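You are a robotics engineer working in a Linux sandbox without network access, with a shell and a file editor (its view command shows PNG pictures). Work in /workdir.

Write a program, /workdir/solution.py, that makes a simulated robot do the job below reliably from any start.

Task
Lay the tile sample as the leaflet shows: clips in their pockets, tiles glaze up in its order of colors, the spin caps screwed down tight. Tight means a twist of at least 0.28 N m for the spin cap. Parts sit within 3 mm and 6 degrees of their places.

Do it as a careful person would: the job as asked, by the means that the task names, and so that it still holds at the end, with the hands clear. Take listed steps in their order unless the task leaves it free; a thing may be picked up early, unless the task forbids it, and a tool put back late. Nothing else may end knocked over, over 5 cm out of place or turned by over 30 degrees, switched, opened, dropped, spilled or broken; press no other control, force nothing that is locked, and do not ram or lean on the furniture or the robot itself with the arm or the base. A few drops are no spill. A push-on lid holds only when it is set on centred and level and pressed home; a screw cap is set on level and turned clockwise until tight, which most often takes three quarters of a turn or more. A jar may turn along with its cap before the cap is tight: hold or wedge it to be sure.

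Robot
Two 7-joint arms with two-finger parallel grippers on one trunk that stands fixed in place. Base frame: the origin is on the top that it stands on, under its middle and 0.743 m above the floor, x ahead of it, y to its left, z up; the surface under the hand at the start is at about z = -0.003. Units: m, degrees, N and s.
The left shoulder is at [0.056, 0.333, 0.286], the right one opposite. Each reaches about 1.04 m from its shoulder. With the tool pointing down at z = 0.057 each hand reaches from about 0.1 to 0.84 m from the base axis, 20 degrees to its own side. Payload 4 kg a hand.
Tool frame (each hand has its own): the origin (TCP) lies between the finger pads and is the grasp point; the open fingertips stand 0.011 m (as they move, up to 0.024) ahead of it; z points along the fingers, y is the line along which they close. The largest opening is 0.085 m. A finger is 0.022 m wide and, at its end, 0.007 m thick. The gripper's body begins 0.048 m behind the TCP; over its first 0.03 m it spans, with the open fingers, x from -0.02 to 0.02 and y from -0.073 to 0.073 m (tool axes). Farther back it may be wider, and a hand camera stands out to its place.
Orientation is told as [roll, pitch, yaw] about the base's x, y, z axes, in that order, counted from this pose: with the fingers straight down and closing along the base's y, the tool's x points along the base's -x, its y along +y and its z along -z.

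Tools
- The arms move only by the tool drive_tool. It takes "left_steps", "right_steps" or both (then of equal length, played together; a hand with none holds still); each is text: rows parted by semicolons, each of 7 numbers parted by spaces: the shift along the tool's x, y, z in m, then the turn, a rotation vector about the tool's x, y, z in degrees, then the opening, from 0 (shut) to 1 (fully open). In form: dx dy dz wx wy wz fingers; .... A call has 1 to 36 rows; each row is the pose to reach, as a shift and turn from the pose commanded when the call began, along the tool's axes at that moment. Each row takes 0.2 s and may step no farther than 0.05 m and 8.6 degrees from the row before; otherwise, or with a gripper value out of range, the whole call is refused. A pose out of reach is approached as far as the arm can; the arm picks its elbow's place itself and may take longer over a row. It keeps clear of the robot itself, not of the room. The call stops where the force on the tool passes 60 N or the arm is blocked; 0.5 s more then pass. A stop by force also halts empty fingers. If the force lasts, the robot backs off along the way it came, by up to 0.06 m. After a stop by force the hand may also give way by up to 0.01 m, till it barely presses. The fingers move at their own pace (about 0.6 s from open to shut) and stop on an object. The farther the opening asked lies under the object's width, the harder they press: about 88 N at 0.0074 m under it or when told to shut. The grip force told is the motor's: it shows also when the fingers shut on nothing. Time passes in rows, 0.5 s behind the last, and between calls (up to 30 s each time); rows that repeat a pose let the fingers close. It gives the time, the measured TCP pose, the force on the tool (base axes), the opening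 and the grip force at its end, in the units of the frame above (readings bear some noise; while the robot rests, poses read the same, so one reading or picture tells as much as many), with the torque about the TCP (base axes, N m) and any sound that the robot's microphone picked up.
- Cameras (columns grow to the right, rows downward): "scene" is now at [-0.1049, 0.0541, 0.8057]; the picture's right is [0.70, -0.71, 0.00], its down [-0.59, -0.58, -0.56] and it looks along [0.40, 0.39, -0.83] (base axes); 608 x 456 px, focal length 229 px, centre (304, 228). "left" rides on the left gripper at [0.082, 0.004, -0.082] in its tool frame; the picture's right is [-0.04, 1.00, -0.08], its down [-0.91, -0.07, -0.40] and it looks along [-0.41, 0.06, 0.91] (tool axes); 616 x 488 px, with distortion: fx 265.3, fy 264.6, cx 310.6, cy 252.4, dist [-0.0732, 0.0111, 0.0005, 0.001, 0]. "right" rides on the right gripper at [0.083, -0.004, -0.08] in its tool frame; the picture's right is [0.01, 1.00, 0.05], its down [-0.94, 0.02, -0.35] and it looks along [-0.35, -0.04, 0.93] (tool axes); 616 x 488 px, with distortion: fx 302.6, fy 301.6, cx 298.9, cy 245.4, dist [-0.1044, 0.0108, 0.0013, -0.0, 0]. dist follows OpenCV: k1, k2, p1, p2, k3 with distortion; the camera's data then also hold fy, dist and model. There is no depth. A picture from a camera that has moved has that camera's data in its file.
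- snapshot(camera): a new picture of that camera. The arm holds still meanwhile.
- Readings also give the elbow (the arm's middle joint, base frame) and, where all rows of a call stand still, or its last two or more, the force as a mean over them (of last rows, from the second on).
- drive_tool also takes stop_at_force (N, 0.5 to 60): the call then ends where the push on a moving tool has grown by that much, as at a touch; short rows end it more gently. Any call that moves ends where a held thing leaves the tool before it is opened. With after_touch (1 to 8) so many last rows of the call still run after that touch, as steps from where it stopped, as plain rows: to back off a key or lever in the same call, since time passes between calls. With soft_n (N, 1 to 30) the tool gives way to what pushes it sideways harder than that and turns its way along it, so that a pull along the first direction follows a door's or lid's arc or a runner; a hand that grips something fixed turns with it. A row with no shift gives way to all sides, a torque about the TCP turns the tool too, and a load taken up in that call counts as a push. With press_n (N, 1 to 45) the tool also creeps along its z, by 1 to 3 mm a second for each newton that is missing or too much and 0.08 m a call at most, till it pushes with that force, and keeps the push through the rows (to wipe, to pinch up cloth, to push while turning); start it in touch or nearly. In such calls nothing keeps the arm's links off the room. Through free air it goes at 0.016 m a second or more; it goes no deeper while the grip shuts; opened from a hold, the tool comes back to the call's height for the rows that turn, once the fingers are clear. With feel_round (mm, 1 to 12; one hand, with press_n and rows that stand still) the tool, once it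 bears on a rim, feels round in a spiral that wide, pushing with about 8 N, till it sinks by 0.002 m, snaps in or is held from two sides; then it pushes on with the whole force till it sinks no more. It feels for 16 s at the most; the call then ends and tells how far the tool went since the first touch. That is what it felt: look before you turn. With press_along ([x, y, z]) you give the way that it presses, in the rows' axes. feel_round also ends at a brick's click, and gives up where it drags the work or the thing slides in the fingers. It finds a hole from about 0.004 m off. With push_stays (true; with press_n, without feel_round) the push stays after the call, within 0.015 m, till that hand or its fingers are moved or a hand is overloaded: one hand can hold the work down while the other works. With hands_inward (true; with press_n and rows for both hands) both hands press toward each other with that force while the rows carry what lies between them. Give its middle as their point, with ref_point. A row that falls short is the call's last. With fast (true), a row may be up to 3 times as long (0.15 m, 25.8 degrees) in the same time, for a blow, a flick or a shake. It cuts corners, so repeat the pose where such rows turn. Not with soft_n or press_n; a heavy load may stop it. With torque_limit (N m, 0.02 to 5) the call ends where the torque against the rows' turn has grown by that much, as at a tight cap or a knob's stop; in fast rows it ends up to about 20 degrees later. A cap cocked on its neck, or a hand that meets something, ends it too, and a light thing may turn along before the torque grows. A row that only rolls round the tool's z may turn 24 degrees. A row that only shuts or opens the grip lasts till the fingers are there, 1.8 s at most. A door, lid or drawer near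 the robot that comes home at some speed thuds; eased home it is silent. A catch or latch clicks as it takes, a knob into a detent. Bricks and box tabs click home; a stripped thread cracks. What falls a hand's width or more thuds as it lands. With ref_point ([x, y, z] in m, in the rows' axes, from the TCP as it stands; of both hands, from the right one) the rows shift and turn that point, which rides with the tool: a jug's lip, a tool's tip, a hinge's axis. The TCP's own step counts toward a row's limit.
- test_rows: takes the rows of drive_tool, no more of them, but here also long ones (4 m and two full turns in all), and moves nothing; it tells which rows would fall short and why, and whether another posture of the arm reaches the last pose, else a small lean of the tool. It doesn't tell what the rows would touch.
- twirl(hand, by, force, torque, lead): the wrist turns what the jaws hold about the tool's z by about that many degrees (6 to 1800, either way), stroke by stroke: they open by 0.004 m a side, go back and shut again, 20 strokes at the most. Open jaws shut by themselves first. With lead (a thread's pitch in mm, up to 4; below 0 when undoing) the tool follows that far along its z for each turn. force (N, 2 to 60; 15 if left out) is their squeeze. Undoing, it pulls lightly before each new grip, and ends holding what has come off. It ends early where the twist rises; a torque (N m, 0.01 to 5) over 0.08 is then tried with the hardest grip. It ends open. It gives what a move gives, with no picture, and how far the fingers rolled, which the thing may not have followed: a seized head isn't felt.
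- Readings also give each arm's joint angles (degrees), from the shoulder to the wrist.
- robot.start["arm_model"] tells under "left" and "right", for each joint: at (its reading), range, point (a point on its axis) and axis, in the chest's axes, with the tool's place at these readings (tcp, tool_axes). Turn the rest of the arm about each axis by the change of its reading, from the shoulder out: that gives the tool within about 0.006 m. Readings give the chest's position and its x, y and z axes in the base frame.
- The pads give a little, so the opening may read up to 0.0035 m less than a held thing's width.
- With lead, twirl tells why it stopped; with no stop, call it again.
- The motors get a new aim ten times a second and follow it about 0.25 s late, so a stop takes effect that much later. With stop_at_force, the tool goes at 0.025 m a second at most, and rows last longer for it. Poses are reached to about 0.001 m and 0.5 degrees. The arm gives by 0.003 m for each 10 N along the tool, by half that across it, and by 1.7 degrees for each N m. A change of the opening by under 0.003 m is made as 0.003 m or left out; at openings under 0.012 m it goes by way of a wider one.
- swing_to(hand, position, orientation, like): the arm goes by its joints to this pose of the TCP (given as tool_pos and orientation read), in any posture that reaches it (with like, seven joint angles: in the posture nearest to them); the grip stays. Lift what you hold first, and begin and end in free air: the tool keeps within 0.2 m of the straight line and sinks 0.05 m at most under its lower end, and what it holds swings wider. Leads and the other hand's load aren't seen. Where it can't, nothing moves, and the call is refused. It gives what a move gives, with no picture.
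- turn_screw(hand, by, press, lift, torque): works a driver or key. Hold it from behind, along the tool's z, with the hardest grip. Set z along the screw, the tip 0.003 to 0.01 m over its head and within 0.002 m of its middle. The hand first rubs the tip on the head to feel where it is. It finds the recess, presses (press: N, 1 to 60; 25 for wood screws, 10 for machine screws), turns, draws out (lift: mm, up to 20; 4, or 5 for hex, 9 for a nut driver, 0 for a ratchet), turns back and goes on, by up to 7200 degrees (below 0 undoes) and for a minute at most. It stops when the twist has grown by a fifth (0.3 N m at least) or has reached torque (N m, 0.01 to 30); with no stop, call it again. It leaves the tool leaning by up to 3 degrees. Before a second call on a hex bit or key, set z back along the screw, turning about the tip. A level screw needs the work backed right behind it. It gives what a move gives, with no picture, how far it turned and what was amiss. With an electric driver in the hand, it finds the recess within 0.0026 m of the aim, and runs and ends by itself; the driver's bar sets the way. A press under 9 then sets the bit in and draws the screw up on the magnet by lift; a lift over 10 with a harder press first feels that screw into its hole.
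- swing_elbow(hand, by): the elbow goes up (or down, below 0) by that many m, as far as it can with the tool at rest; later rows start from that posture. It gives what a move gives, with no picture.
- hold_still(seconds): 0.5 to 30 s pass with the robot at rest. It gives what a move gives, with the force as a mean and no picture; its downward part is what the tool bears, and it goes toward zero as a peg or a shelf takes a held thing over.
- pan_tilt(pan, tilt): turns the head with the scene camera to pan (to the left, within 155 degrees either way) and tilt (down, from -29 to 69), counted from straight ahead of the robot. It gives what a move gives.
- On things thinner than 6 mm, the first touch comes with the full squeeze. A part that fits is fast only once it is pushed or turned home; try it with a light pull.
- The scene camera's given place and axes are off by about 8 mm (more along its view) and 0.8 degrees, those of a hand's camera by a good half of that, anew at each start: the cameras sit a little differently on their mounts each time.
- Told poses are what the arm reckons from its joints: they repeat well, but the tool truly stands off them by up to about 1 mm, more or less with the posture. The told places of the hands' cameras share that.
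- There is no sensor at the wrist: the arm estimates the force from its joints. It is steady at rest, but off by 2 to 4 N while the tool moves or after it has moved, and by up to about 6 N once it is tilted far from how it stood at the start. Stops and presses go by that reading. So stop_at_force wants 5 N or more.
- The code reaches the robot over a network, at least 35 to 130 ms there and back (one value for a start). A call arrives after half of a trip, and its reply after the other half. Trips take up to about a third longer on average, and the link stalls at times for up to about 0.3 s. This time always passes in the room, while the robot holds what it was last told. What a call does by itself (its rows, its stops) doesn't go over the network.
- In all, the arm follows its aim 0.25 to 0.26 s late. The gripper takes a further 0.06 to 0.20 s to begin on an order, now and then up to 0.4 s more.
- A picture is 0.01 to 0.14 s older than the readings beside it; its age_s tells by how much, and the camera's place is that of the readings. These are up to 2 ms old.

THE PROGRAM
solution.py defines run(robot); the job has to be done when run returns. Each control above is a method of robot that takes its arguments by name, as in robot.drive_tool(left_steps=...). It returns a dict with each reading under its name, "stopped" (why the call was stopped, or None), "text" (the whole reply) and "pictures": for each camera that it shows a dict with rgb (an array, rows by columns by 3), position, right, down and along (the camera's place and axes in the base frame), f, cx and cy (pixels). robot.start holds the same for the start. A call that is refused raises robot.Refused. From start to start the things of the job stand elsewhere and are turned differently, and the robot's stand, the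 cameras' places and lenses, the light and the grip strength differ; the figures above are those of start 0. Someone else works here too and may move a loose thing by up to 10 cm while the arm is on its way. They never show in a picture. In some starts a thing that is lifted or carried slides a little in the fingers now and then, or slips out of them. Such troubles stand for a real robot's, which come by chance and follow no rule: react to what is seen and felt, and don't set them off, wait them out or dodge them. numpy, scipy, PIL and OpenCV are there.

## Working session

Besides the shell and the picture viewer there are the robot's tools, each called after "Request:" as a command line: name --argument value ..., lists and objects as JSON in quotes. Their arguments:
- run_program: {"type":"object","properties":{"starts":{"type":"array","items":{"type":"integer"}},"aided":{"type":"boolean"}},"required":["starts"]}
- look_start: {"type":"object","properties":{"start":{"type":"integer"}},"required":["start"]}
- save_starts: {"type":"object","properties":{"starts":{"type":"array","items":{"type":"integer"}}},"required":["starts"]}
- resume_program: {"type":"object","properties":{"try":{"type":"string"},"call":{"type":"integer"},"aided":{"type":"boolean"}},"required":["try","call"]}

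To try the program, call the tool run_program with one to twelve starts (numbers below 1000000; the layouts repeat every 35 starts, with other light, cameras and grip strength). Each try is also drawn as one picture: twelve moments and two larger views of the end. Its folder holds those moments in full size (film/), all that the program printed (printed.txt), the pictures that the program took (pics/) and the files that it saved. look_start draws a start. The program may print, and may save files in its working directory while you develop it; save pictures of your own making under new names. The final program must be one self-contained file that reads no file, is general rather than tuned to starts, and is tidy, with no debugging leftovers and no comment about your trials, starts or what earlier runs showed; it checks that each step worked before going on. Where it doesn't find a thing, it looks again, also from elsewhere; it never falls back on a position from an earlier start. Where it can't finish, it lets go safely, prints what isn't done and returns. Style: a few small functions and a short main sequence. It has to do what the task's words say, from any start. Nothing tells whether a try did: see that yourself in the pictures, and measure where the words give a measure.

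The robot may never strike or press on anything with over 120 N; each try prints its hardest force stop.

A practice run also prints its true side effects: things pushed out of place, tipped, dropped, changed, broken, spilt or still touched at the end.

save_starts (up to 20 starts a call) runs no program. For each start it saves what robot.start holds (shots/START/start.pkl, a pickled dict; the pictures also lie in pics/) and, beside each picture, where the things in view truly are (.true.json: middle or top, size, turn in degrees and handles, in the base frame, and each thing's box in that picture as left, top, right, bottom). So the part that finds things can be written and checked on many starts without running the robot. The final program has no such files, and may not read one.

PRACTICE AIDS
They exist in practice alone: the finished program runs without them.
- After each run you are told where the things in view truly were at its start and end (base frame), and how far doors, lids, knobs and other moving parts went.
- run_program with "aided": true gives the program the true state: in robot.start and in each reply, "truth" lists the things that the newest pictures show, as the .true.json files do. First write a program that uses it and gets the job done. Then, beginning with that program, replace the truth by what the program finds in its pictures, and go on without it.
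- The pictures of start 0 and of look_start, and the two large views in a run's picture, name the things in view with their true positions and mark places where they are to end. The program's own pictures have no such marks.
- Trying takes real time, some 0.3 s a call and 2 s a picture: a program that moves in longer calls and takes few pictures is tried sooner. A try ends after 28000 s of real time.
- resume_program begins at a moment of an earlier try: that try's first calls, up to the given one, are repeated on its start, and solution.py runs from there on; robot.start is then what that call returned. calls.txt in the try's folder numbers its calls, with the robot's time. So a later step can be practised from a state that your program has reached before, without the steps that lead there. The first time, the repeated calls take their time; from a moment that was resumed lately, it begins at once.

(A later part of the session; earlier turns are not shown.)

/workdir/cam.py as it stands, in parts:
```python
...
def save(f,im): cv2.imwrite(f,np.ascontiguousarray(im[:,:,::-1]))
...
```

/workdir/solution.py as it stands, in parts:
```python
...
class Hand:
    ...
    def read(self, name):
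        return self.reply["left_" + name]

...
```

View /workdir/runs/058_start1033/film.png

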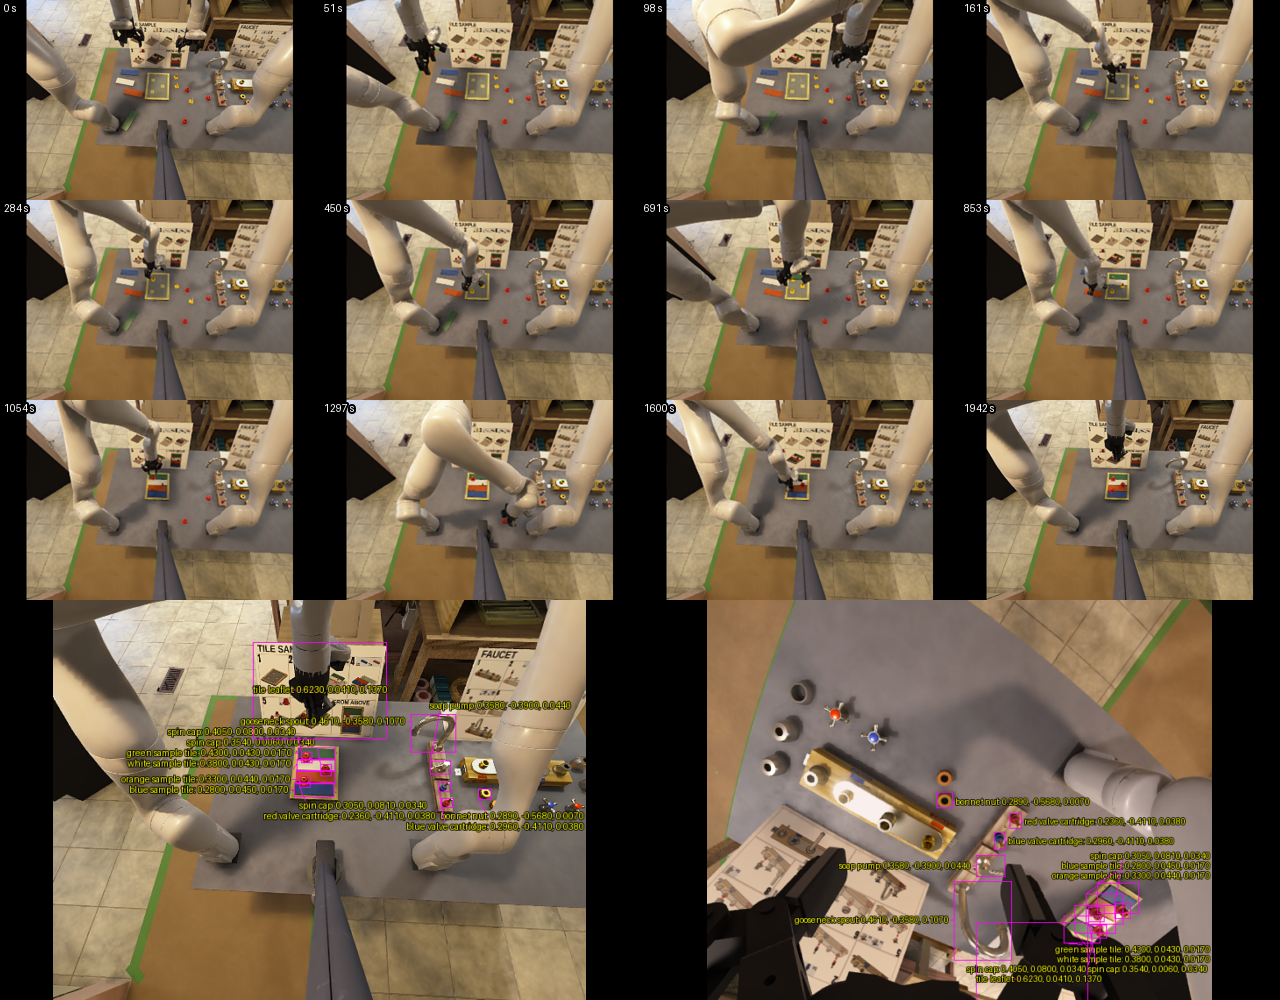

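Request:
run_program --starts '[1035,1036,1037,1038,1039,1040]'

```text
start 1035: the program ran to its end; ended at 1538 s after 1151 calls; force stops 0; side effects: none; picture: runs/059_start1035/film.png
truly, at the start (base frame, m): green sample tile middle [0.536, 0.518, 0.001], turned -93.0 degrees; white sample tile middle [0.348, 0.565, 0.001], turned 100.0 degrees; orange sample tile middle [0.138, 0.625, 0.001], turned 129.0 degrees; blue sample tile middle [0.45, 0.568, 0.001], turned -94.0 degrees; leveling clip middle [0.378, 0.109, 0.02], turned -12.0 degrees; leveling clip middle [0.2, 0.338, 0.02], turned -133.0 degrees; leveling clip middle [0.304, 0.223, 0.02], turned 60.0 degrees; spin cap middle [0.236, 0.111, 0.009], turned 53.0 degrees; spin cap middle [0.249, 0.233, 0.009], turned -118.0 degrees; spin cap middle [0.399, 0.212, 0.009], turned -39.0 degrees; gooseneck spout middle [0.457, -0.062, 0.103], turned 174.0 degrees; soap pump middle [0.351, -0.083, 0.041], turned -166.0 degrees; blue valve cartridge middle [0.287, -0.098, 0.035], turned -96.0 degrees; red valve cartridge middle [0.228, -0.091, 0.035], turned -96.0 degrees; tile leaflet middle [0.671, 0.352, 0.122], turned -97.0 degrees; bonnet nut middle [0.181, -0.248, 0.004], turned -135.0 degrees
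truly, at the end (base frame, m): green sample tile middle [0.475, 0.339, 0.016], turned -96.0 degrees; white sample tile middle [0.42, 0.345, 0.016], turned 85.0 degrees; orange sample tile middle [0.364, 0.352, 0.016], turned 83.0 degrees; blue sample tile middle [0.309, 0.358, 0.016], turned -96.0 degrees; leveling clip middle [0.452, 0.384, 0.032], turned 81.0 degrees; leveling clip middle [0.341, 0.396, 0.032], turned -99.0 degrees; spin cap middle [0.452, 0.384, 0.035], turned -163.0 degrees; spin cap middle [0.341, 0.396, 0.035], turned -1.0 degrees; spin cap middle [0.388, 0.307, 0.035], turned 50.0 degrees; tile leaflet middle [0.671, 0.352, 0.122], turned -97.0 degrees; trim bell middle [0.272, -0.639, 0.014], turned -96.0 degrees; spout ring middle [0.183, -0.629, 0.006], turned -96.0 degrees; trim bell middle [0.362, -0.649, 0.014], turned -96.0 degrees
The tile sample is laid and the caps are tight.

start 1036: the program ran to its end; ended at 1731 s after 1197 calls; force stops 0; side effects: none; picture: runs/059_start1036/film.png
truly, at the start (base frame, m): green sample tile middle [0.305, 0.595, 0.002], turned -88.0 degrees; white sample tile middle [0.385, 0.583, 0.002], turned 85.0 degrees; blue sample tile middle [0.459, 0.616, 0.002], turned 82.0 degrees; leveling clip middle [0.323, 0.039, 0.021], turned 13.0 degrees; leveling clip middle [0.482, 0.336, 0.021], turned 0.0 degrees; leveling clip middle [0.347, 0.192, 0.021], turned -9.0 degrees; spin cap middle [0.156, 0.27, 0.01], turned -91.0 degrees; spin cap middle [0.245, 0.041, 0.01], turned 87.0 degrees; spin cap middle [0.212, 0.169, 0.01], turned -115.0 degrees; gooseneck spout middle [0.457, -0.031, 0.104], turned -179.0 degrees; soap pump middle [0.355, -0.066, 0.042],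 turned -159.0 degrees; tile leaflet middle [0.607, 0.373, 0.137], turned -89.0 degrees; blue valve cartridge middle [0.293, -0.089, 0.036], turned -89.0 degrees; red valve cartridge middle [0.233, -0.09, 0.036], turned -89.0 degrees; bonnet nut middle [0.217, -0.222, 0.005], turned -32.0 degrees
truly, at the end (base frame, m): green sample tile middle [0.422, 0.369, 0.017], turned -88.0 degrees; white sample tile middle [0.366, 0.368, 0.017], turned 93.0 degrees; orange sample tile middle [0.31, 0.366, 0.017], turned -90.0 degrees; blue sample tile middle [0.254, 0.365, 0.017], turned 91.0 degrees; leveling clip middle [0.34, 0.325, 0.033], turned 91.0 degrees; leveling clip middle [0.28, 0.408, 0.033], turned 91.0 degrees; leveling clip middle [0.393, 0.41, 0.033], turned 89.0 degrees; spin cap middle [0.28, 0.408, 0.036], turned -110.0 degrees; spin cap middle [0.393, 0.41, 0.036], turned 50.0 degrees; spin cap middle [0.34, 0.325, 0.036], turned 179.0 degrees; tile leaflet middle [0.607, 0.373, 0.137], turned -89.0 degrees; spout ring middle [0.26, -0.63, 0.006], turned -89.0 degrees; trim bell middle [0.35, -0.628, 0.013], turned -89.0 degrees
The tile sample is laid and the caps are tight.

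start 1037: the program ran to its end; ended at 1551 s after 1181 calls; force stops 0; side effects: none; picture: runs/059_start1037/film.png
truly, at the start (base frame, m): green sample tile middle [0.416, 0.283, 0.0], turned -97.0 degrees; white sample tile middle [0.581, 0.294, 0.0], turned 158.0 degrees; orange sample tile middle [0.318, 0.313, 0.0], turned 90.0 degrees; blue sample tile middle [0.181, 0.31, 0.0], turned -83.0 degrees; leveling clip middle [0.12, 0.081, 0.018], turned 113.0 degrees; leveling clip middle [0.134, -0.182, 0.018], turned -88.0 degrees; leveling clip middle [0.347, -0.294, 0.018], turned 133.0 degrees; spin cap middle [0.157, 0.015, 0.008], turned 101.0 degrees; spin cap middle [0.32, -0.101, 0.008], turned -149.0 degrees; spin cap middle [0.156, -0.109, 0.008], turned -146.0 degrees; tile leaflet middle [0.603, -0.009, 0.118], turned -92.0 degrees; gooseneck spout middle [0.458, -0.362, 0.102], turned 179.0 degrees; soap pump middle [0.354, -0.393, 0.04], turned -161.0 degrees; blue valve cartridge middle [0.292, -0.414, 0.034], turned -91.0 degrees; red valve cartridge middle [0.232, -0.413, 0.034], turned -91.0 degrees
truly, at the end (base frame, m): green sample tile middle [0.433, 0.039, 0.014], turned -90.0 degrees; white sample tile middle [0.379, 0.04, 0.014], turned 90.0 degrees; orange sample tile middle [0.325, 0.041, 0.014], turned 88.0 degrees; blue sample tile middle [0.271, 0.042, 0.014], turned -90.0 degrees; leveling clip middle [0.299, 0.081, 0.03], turned 87.0 degrees; leveling clip middle [0.407, 0.08, 0.03], turned -93.0 degrees; leveling clip middle [0.352, 0.0, 0.03], turned 87.0 degrees; spin cap middle [0.299, 0.081, 0.032], turned 0.0 degrees; spin cap middle [0.352, 0.0, 0.032], turned 150.0 degrees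; spin cap middle [0.407, 0.08, 0.032], turned -177.0 degrees; tile leaflet middle [0.603, -0.009, 0.118], turned -92.0 degrees; bonnet nut middle [0.224, -0.547, 0.003], turned -97.0 degrees; red valve cartridge middle [0.232, -0.413, 0.034], turned -91.0 degrees; blue valve cartridge middle [0.292, -0.414, 0.034], turned -91.0 degrees; soap pump middle [0.354, -0.393, 0.04], turned -161.0 degrees; gooseneck spout middle [0.458, -0.362, 0.102], turned 179.0 degrees
The tile sample is laid and the caps are tight.

start 1038: the program ran to its end; ended at 1885 s after 1357 calls; force stops 0; side effects: none; picture: runs/059_start1038/film.png
truly, at the start (base frame, m): green sample tile middle [0.463, 0.268, 0.005], turned -87.0 degrees; white sample tile middle [0.09, 0.201, 0.005], turned 150.0 degrees; orange sample tile middle [0.313, 0.237, 0.005], turned 95.0 degrees; blue sample tile middle [0.386, 0.261, 0.005], turned -82.0 degrees; leveling clip middle [0.256, -0.074, 0.023], turned -118.0 degrees; leveling clip middle [0.158, -0.116, 0.023], turned -75.0 degrees; leveling clip middle [0.299, -0.155, 0.023], turned -43.0 degrees; spin cap middle [0.213, 0.012, 0.013], turned -134.0 degrees; spin cap middle [0.456, -0.198, 0.013], turned 74.0 degrees; spin cap middle [0.412, -0.095, 0.013], turned -29.0 degrees; gooseneck spout middle [0.52, -0.331, 0.107], turned -174.0 degrees; soap pump middle [0.421, -0.375, 0.045], turned -154.0 degrees; tile leaflet middle [0.635, 0.084, 0.139], turned -84.0 degrees; blue valve cartridge middle [0.362, -0.403, 0.039], turned -84.0 degrees; red valve cartridge middle [0.302, -0.409, 0.039], turned -84.0 degrees; bonnet nut middle [0.312, -0.494, 0.008], turned -86.0 degrees
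truly, at the end (base frame, m): green sample tile middle [0.45, 0.065, 0.02], turned -84.0 degrees; white sample tile middle [0.397, 0.059, 0.02], turned 98.0 degrees; orange sample tile middle [0.341, 0.053, 0.02], turned 96.0 degrees; blue sample tile middle [0.287, 0.047, 0.02], turned -83.0 degrees; leveling clip middle [0.309, 0.09, 0.036], turned -86.0 degrees; leveling clip middle [0.419, 0.102, 0.036], turned -87.0 degrees; leveling clip middle [0.373, 0.015, 0.036], turned -86.0 degrees; spin cap middle [0.373, 0.015, 0.038], turned -84.0 degrees; spin cap middle [0.309, 0.09, 0.038], turned 59.0 degrees; spin cap middle [0.419, 0.102, 0.038], turned 40.0 degrees; tile leaflet middle [0.635, 0.084, 0.139], turned -84.0 degrees; bonnet nut middle [0.312, -0.494, 0.008], turned -86.0 degrees; red valve cartridge middle [0.302, -0.409, 0.039], turned -84.0 degrees
Looking again, as the clip is not where it was.
Looking again, as stopped in row 7 (left hand): the held thing left the tool; the commanded pose is now the measured one.
The tile sample is laid and the caps are tight.

start 1039: the program ran to its end; ended at 1556 s after 1195 calls; force stops 0; side effects: none; picture: runs/059_start1039/film.png
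truly, at the start (base frame, m): green sample tile middle [0.061, 0.207, -0.001], turned -30.0 degrees; white sample tile middle [0.243, 0.214, -0.001], turned 88.0 degrees; orange sample tile middle [0.34, 0.229, -0.001], turned -91.0 degrees; blue sample tile middle [0.438, 0.212, -0.001], turned 69.0 degrees; leveling clip middle [0.411, -0.135, 0.016], turned -96.0 degrees; leveling clip middle [0.078, 0.041, 0.016], turned -42.0 degrees; leveling clip middle [0.298, -0.196, 0.016], turned -37.0 degrees; spin cap middle [0.159, -0.203, 0.007], turned 98.0 degrees; spin cap middle [0.142, -0.062, 0.007], turned -66.0 degrees; spin cap middle [0.379, -0.295, 0.007], turned 177.0 degrees; tile leaflet middle [0.584, 0.001, 0.122], turned -87.0 degrees; gooseneck spout middle [0.421, -0.387, 0.102], turned 180.0 degrees; soap pump middle [0.318, -0.419, 0.04], turned -160.0 degrees; blue valve cartridge middle [0.256, -0.44, 0.034], turned -90.0 degrees
truly, at the end (base frame, m): green sample tile middle [0.389, 0.014, 0.013], turned -90.0 degrees; white sample tile middle [0.337, 0.015, 0.013], turned 91.0 degrees; orange sample tile middle [0.287, 0.015, 0.013], turned -90.0 degrees; blue sample tile middle [0.236, 0.015, 0.013], turned 90.0 degrees; leveling clip middle [0.312, -0.023, 0.028], turned -93.0 degrees; leveling clip middle [0.262, 0.053, 0.028], turned -93.0 degrees; leveling clip middle [0.364, 0.053, 0.028], turned -93.0 degrees; spin cap middle [0.364, 0.053, 0.03], turned -149.0 degrees; spin cap middle [0.312, -0.023, 0.03], turned 17.0 degrees; spin cap middle [0.262, 0.053, 0.03], turned 17.0 degrees; tile leaflet middle [0.584, 0.001, 0.122], turned -87.0 degrees; bonnet nut middle [0.27, -0.557, 0.003], turned -101.0 degrees; gooseneck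 spout middle [0.421, -0.387, 0.102], turned 180.0 degrees; soap pump middle [0.318, -0.419, 0.04], turned -160.0 degrees; red valve cartridge middle [0.196, -0.44, 0.034], turned -90.0 degrees; blue valve cartridge middle [0.256, -0.44, 0.034], turned -90.0 degrees
The tile sample is laid and the caps are tight.

start 1040: the program ran to its end; ended at 1677 s after 1245 calls; force stops 0; side effects: none; picture: runs/059_start1040/film.png
truly, at the start (base frame, m): green sample tile middle [0.445, 0.572, -0.005], turned 74.0 degrees; white sample tile middle [0.058, 0.597, -0.005], turned -120.0 degrees; orange sample tile middle [0.372, 0.606, -0.005], turned -97.0 degrees; blue sample tile middle [0.268, 0.586, -0.005], turned -91.0 degrees; leveling clip middle [0.37, 0.259, 0.012], turned 165.0 degrees; leveling clip middle [0.159, 0.33, 0.012], turned -99.0 degrees; leveling clip middle [0.201, 0.11, 0.012], turned -66.0 degrees; spin cap middle [0.141, 0.435, 0.003], turned 113.0 degrees; spin cap middle [0.346, 0.145, 0.003], turned 157.0 degrees; spin cap middle [0.332, 0.053, 0.003], turned -140.0 degrees; gooseneck spout middle [0.447, -0.026, 0.098], turned -179.0 degrees; soap pump middle [0.345, -0.061, 0.035], turned -159.0 degrees; blue valve cartridge middle [0.283, -0.084, 0.029], turned -89.0 degrees; red valve cartridge middle [0.223, -0.085, 0.029], turned -89.0 degrees; tile leaflet middle [0.596, 0.379, 0.125], turned -89.0 degrees; bonnet nut middle [0.255, -0.188, -0.002], turned -98.0 degrees
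truly, at the end (base frame, m): green sample tile middle [0.406, 0.374, 0.009], turned 92.0 degrees; white sample tile middle [0.353, 0.373, 0.009], turned -88.0 degrees; orange sample tile middle [0.302, 0.372, 0.009], turned -89.0 degrees; blue sample tile middle [0.25, 0.37, 0.009], turned -88.0 degrees; leveling clip middle [0.379, 0.412, 0.024], turned -91.0 degrees; leveling clip middle [0.275, 0.41, 0.024], turned -92.0 degrees; leveling clip middle [0.329, 0.334, 0.024], turned -91.0 degrees; spin cap middle [0.275, 0.41, 0.026], turned -139.0 degrees; spin cap middle [0.379, 0.412, 0.026], turned -33.0 degrees; spin cap middle [0.329, 0.334, 0.026], turned 139.0 degrees; tile leaflet middle [0.596, 0.379, 0.125], turned -89.0 degrees; spout ring middle [0.251, -0.625, 0.0], turned -89.0 degrees; trim bell middle [0.341, -0.623, 0.008], turned -89.0 degrees
The tile sample is laid and the caps are tight.
```

Request:
run_program --starts '[1041,1042,1043,1044,1045,1046]'

```text
start 1041: the program ran to its end; ended at 1905 s after 1372 calls; force stops 0; side effects: none; picture: runs/060_start1041/film.png
truly, at the start (base frame, m): green sample tile middle [0.112, 0.226, 0.005], turned 12.0 degrees; white sample tile middle [0.208, 0.355, 0.005], turned 175.0 degrees; orange sample tile middle [0.366, 0.296, 0.005], turned -117.0 degrees; blue sample tile middle [0.529, 0.397, 0.005], turned 8.0 degrees; leveling clip middle [0.172, -0.092, 0.021], turned 121.0 degrees; leveling clip middle [0.197, -0.151, 0.021], turned 156.0 degrees; leveling clip middle [0.197, -0.037, 0.021], turned 155.0 degrees; spin cap middle [0.327, -0.117, 0.012], turned -90.0 degrees; spin cap middle [0.133, 0.03, 0.012], turned -161.0 degrees; spin cap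 middle [0.397, -0.035, 0.012], turned 104.0 degrees; tile leaflet middle [0.568, 0.118, 0.129], turned -86.0 degrees; gooseneck spout middle [0.419, -0.269, 0.107], turned -177.0 degrees; soap pump middle [0.318, -0.306, 0.045], turned -157.0 degrees; blue valve cartridge middle [0.257, -0.33, 0.039], turned -87.0 degrees; red valve cartridge middle [0.197, -0.333, 0.039], turned -87.0 degrees
truly, at the end (base frame, m): green sample tile middle [0.367, 0.13, 0.018], turned -87.0 degrees; white sample tile middle [0.316, 0.128, 0.018], turned 93.0 degrees; orange sample tile middle [0.265, 0.126, 0.018], turned 93.0 degrees; blue sample tile middle [0.215, 0.123, 0.018], turned -87.0 degrees; leveling clip middle [0.339, 0.167, 0.033], turned 90.0 degrees; leveling clip middle [0.238, 0.162, 0.033], turned 93.0 degrees; leveling clip middle [0.292, 0.089, 0.033], turned 90.0 degrees; spin cap middle [0.292, 0.089, 0.035], turned -73.0 degrees; spin cap middle [0.238, 0.162, 0.035], turned -179.0 degrees; spin cap middle [0.339, 0.167, 0.035], turned 93.0 degrees; tile leaflet middle [0.568, 0.118, 0.129], turned -86.0 degrees
Looking again, as the cap is not where it was.
The tile sample is laid and the caps are tight.

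start 1042: the program ran to its end; ended at 1805 s after 1304 calls; force stops 0; side effects: none; picture: runs/060_start1042/film.png
truly, at the start (base frame, m): green sample tile middle [0.374, 0.244, -0.003], turned -60.0 degrees; white sample tile middle [0.482, 0.266, -0.003], turned -95.0 degrees; orange sample tile middle [0.162, 0.281, -0.003], turned -91.0 degrees; blue sample tile middle [0.241, 0.238, -0.003], turned -95.0 degrees; leveling clip middle [0.239, -0.069, 0.014], turned -2.0 degrees; leveling clip middle [0.243, -0.192, 0.014], turned 125.0 degrees; leveling clip middle [0.423, -0.242, 0.014], turned 52.0 degrees; spin cap middle [0.368, -0.27, 0.004], turned 134.0 degrees; spin cap middle [0.357, -0.169, 0.004], turned -140.0 degrees; spin cap middle [0.267, -0.263, 0.004], turned 106.0 degrees; gooseneck spout middle [0.445, -0.369, 0.1], turned 177.0 degrees; tile leaflet middle [0.626, 0.049, 0.128], turned -91.0 degrees; soap pump middle [0.341, -0.396, 0.037], turned -163.0 degrees; blue valve cartridge middle [0.278, -0.415, 0.031], turned -93.0 degrees; red valve cartridge middle [0.218, -0.412, 0.031], turned -93.0 degrees
truly, at the end (base frame, m): green sample tile middle [0.43, 0.034, 0.011], turned -92.0 degrees; white sample tile middle [0.38, 0.036, 0.011], turned -92.0 degrees; orange sample tile middle [0.329, 0.039, 0.011], turned -93.0 degrees; blue sample tile middle [0.279, 0.041, 0.011], turned -92.0 degrees; leveling clip middle [0.353, 0.0, 0.025], turned -95.0 degrees; leveling clip middle [0.407, 0.072, 0.025], turned 85.0 degrees; leveling clip middle [0.305, 0.077, 0.025], turned 84.0 degrees; spin cap middle [0.305, 0.077, 0.028], turned -72.0 degrees; spin cap middle [0.407, 0.072, 0.028],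 turned 50.0 degrees; spin cap middle [0.353, 0.0, 0.028], turned -84.0 degrees; tile leaflet middle [0.626, 0.049, 0.128], turned -91.0 degrees; bonnet nut middle [0.206, -0.558, 0.0], turned -110.0 degrees; red valve cartridge middle [0.218, -0.412, 0.031], turned -93.0 degrees; gooseneck spout middle [0.445, -0.369, 0.1], turned 177.0 degrees; soap pump middle [0.341, -0.396, 0.037], turned -163.0 degrees; blue valve cartridge middle [0.278, -0.415, 0.031], turned -93.0 degrees
The tile sample is laid and the caps are tight.

start 1043: the program ran to its end; ended at 1845 s after 1290 calls; force stops 0; side effects: none; picture: runs/060_start1043/film.png
truly, at the start (base frame, m): green sample tile middle [0.067, 0.209, 0.002], turned 158.0 degrees; white sample tile middle [0.492, 0.399, 0.002], turned 152.0 degrees; orange sample tile middle [0.235, 0.329, 0.002], turned -107.0 degrees; blue sample tile middle [0.358, 0.337, 0.002], turned -69.0 degrees; leveling clip middle [0.273, -0.013, 0.019], turned 167.0 degrees; leveling clip middle [0.364, -0.072, 0.019], turned -157.0 degrees; leveling clip middle [0.307, -0.069, 0.019], turned 75.0 degrees; spin cap middle [0.148, 0.018, 0.01], turned -126.0 degrees; spin cap middle [0.465, -0.159, 0.01], turned -126.0 degrees; spin cap middle [0.194, -0.14, 0.01], turned -42.0 degrees; gooseneck spout middle [0.408, -0.302, 0.105], turned 179.0 degrees; tile leaflet middle [0.575, 0.096, 0.138], turned -91.0 degrees; soap pump middle [0.305, -0.332, 0.042], turned -161.0 degrees; blue valve cartridge middle [0.242, -0.352, 0.036], turned -91.0 degrees
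truly, at the end (base frame, m): green sample tile middle [0.384, 0.1, 0.016], turned 89.0 degrees; white sample tile middle [0.332, 0.1, 0.016], turned 90.0 degrees; orange sample tile middle [0.28, 0.102, 0.016], turned 89.0 degrees; blue sample tile middle [0.229, 0.103, 0.016], turned -91.0 degrees; leveling clip middle [0.359, 0.139, 0.031], turned 86.0 degrees; leveling clip middle [0.255, 0.141, 0.031], turned 85.0 degrees; leveling clip middle [0.306, 0.063, 0.031], turned 85.0 degrees; spin cap middle [0.306, 0.063, 0.033], turned -34.0 degrees; spin cap middle [0.255, 0.141, 0.033], turned 112.0 degrees; spin cap middle [0.359, 0.139, 0.033], turned 111.0 degrees; tile leaflet middle [0.575, 0.096, 0.138], turned -91.0 degrees; bonnet nut middle [0.204, -0.417, 0.005], turned -121.0 degrees
Looking again, as the orange tile is not where it was.
The tile sample is laid and the caps are tight.

start 1044: the program ran to its end; ended at 1591 s after 1144 calls; force stops 0; side effects: none; picture: runs/060_start1044/film.png
truly, at the start (base frame, m): green sample tile middle [0.217, 0.333, -0.002], turned -80.0 degrees; white sample tile middle [0.315, 0.29, -0.002], turned -86.0 degrees; orange sample tile middle [0.381, 0.365, -0.002], turned 103.0 degrees; blue sample tile middle [-0.004, 0.158, -0.002], turned 153.0 degrees; leveling clip middle [0.142, 0.053, 0.017], turned -91.0 degrees; leveling clip middle [0.163, 0.245, 0.017], turned 106.0 degrees; leveling clip middle [0.305, -0.073, 0.017], turned 97.0 degrees; spin cap middle [0.211, -0.123, 0.007], turned 167.0 degrees; spin cap middle [0.333, -0.191, 0.007], turned 179.0 degrees; spin cap middle [0.411, -0.082, 0.007], turned 10.0 degrees; tile leaflet middle [0.577, 0.111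, 0.123], turned -86.0 degrees; gooseneck spout middle [0.435, -0.289, 0.1], turned -176.0 degrees; soap pump middle [0.335, -0.328, 0.038], turned -156.0 degrees; blue valve cartridge middle [0.274, -0.354, 0.032], turned -86.0 degrees
truly, at the end (base frame, m): green sample tile middle [0.384, 0.11, 0.014], turned 94.0 degrees; white sample tile middle [0.327, 0.106, 0.014], turned -86.0 degrees; orange sample tile middle [0.27, 0.103, 0.014], turned 94.0 degrees; blue sample tile middle [0.213, 0.098, 0.014], turned 94.0 degrees; leveling clip middle [0.301, 0.062, 0.03], turned -89.0 degrees; leveling clip middle [0.24, 0.142, 0.03], turned 92.0 degrees; spin cap middle [0.352, 0.15, 0.032], turned 69.0 degrees; spin cap middle [0.24, 0.142, 0.032], turned 143.0 degrees; spin cap middle [0.301, 0.062, 0.032], turned -115.0 degrees; tile leaflet middle [0.577, 0.111, 0.123], turned -86.0 degrees; bonnet nut middle [0.176, -0.469, 0.001], turned -111.0 degrees
The tile sample is laid and the caps are tight.

start 1045: the program ran to its end; ended at 2133 s after 1497 calls; force stops 0; side effects: none; picture: runs/060_start1045/film.png
truly, at the start (base frame, m): green sample tile middle [0.558, 0.688, 0.002], turned 162.0 degrees; white sample tile middle [0.26, 0.614, 0.002], turned -139.0 degrees; orange sample tile middle [0.059, 0.629, 0.002], turned -151.0 degrees; blue sample tile middle [0.409, 0.643, 0.002], turned -85.0 degrees; leveling clip middle [0.076, 0.185, 0.019], turned -102.0 degrees; leveling clip middle [0.119, 0.425, 0.019], turned 96.0 degrees; leveling clip middle [0.196, 0.3, 0.019], turned 144.0 degrees; spin cap middle [0.372, 0.229, 0.009], turned -16.0 degrees; spin cap middle [0.289, 0.3, 0.009], turned -58.0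 degrees; spin cap middle [0.365, 0.092, 0.009], turned -107.0 degrees; gooseneck spout middle [0.425, 0.003, 0.104], turned 177.0 degrees; soap pump middle [0.32, -0.024, 0.042], turned -163.0 degrees; blue valve cartridge middle [0.257, -0.042, 0.036], turned -93.0 degrees; red valve cartridge middle [0.197, -0.039, 0.036], turned -93.0 degrees; tile leaflet middle [0.583, 0.399, 0.121], turned -94.0 degrees; bonnet nut middle [0.187, -0.137, 0.005], turned -94.0 degrees
truly, at the end (base frame, m): green sample tile middle [0.413, 0.405, 0.015], turned -93.0 degrees; white sample tile middle [0.361, 0.408, 0.015], turned -92.0 degrees; orange sample tile middle [0.31, 0.411, 0.015], turned -94.0 degrees; blue sample tile middle [0.26, 0.414, 0.015], turned -94.0 degrees; leveling clip middle [0.287, 0.45, 0.03], turned -95.0 degrees; leveling clip middle [0.389, 0.445, 0.03], turned -96.0 degrees; spin cap middle [0.389, 0.445, 0.033], turned 113.0 degrees; spin cap middle [0.334, 0.371, 0.033], turned 127.0 degrees; spin cap middle [0.287, 0.45, 0.033], turned 157.0 degrees; tile leaflet middle [0.583, 0.399, 0.121], turned -94.0 degrees; trim bell middle [0.274, -0.584, 0.013], turned -93.0 degrees; spout ring middle [0.184, -0.579, 0.007], turned -93.0 degrees; trim bell middle [0.364, -0.588, 0.013], turned -93.0 degrees
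Looking again, as stopped in row 17 (left hand): the held thing left the tool; the commanded pose is now the measured one.
Looking again, as stopped in row 4 (left hand): the held thing left the tool; the commanded pose is now the measured one.
Looking again, as stopped in row 5 (left hand): the held thing left the tool; the commanded pose is now the measured one.
The tile sample is laid and the caps are tight.

start 1046: the program ran to its end; ended at 1744 s after 1252 calls; force stops 0; side effects: none; picture: runs/060_start1046/film.png
truly, at the start (base frame, m): green sample tile middle [0.443, 0.432, 0.0], turned -72.0 degrees; white sample tile middle [0.242, 0.453, 0.0], turned -92.0 degrees; orange sample tile middle [0.529, 0.497, 0.0], turned -96.0 degrees; blue sample tile middle [0.337, 0.469, 0.0], turned 89.0 degrees; leveling clip middle [0.34, 0.033, 0.018], turned 36.0 degrees; leveling clip middle [0.295, 0.149, 0.018], turned 6.0 degrees; leveling clip middle [0.184, 0.276, 0.018], turned -172.0 degrees; spin cap middle [0.09, 0.191, 0.008], turned -2.0 degrees; spin cap middle [0.417, 0.069, 0.008], turned -167.0 degrees; spin cap middle [0.227, -0.02, 0.008], turned -75.0 degrees; gooseneck spout middle [0.457, -0.154, 0.103], turned 176.0 degrees; tile leaflet middle [0.653, 0.223, 0.128], turned -94.0 degrees; soap pump middle [0.352, -0.179, 0.041], turned -164.0 degrees; blue valve cartridge middle [0.289, -0.195, 0.035], turned -94.0 degrees; red valve cartridge middle [0.229, -0.191, 0.035], turned -94.0 degrees
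truly, at the end (base frame, m): green sample tile middle [0.457, 0.248, 0.015], turned -94.0 degrees; white sample tile middle [0.403, 0.252, 0.015], turned 87.0 degrees; orange sample tile middle [0.351, 0.256, 0.015], turned 86.0 degrees; blue sample tile middle [0.298, 0.26, 0.015], turned -94.0 degrees; leveling clip middle [0.433, 0.289, 0.03], turned -97.0 degrees; leveling clip middle [0.374, 0.215, 0.03], turned -97.0 degrees; leveling clip middle [0.328, 0.297, 0.03], turned 83.0 degrees; spin cap middle [0.328, 0.297, 0.032], turned 36.0 degrees; spin cap middle [0.374, 0.215, 0.032], turned -171.0 degrees; spin cap middle [0.433, 0.289, 0.032], turned -47.0 degrees; tile leaflet middle [0.653, 0.223, 0.128], turned -94.0 degrees; spout ring middle [0.204, -0.731, 0.006], turned -94.0 degrees; trim bell middle [0.294, -0.737, 0.012], turned -94.0 degrees; trim bell middle [0.384, -0.744, 0.012], turned -94.0 degrees
The tile sample is laid and the caps are tight.
```

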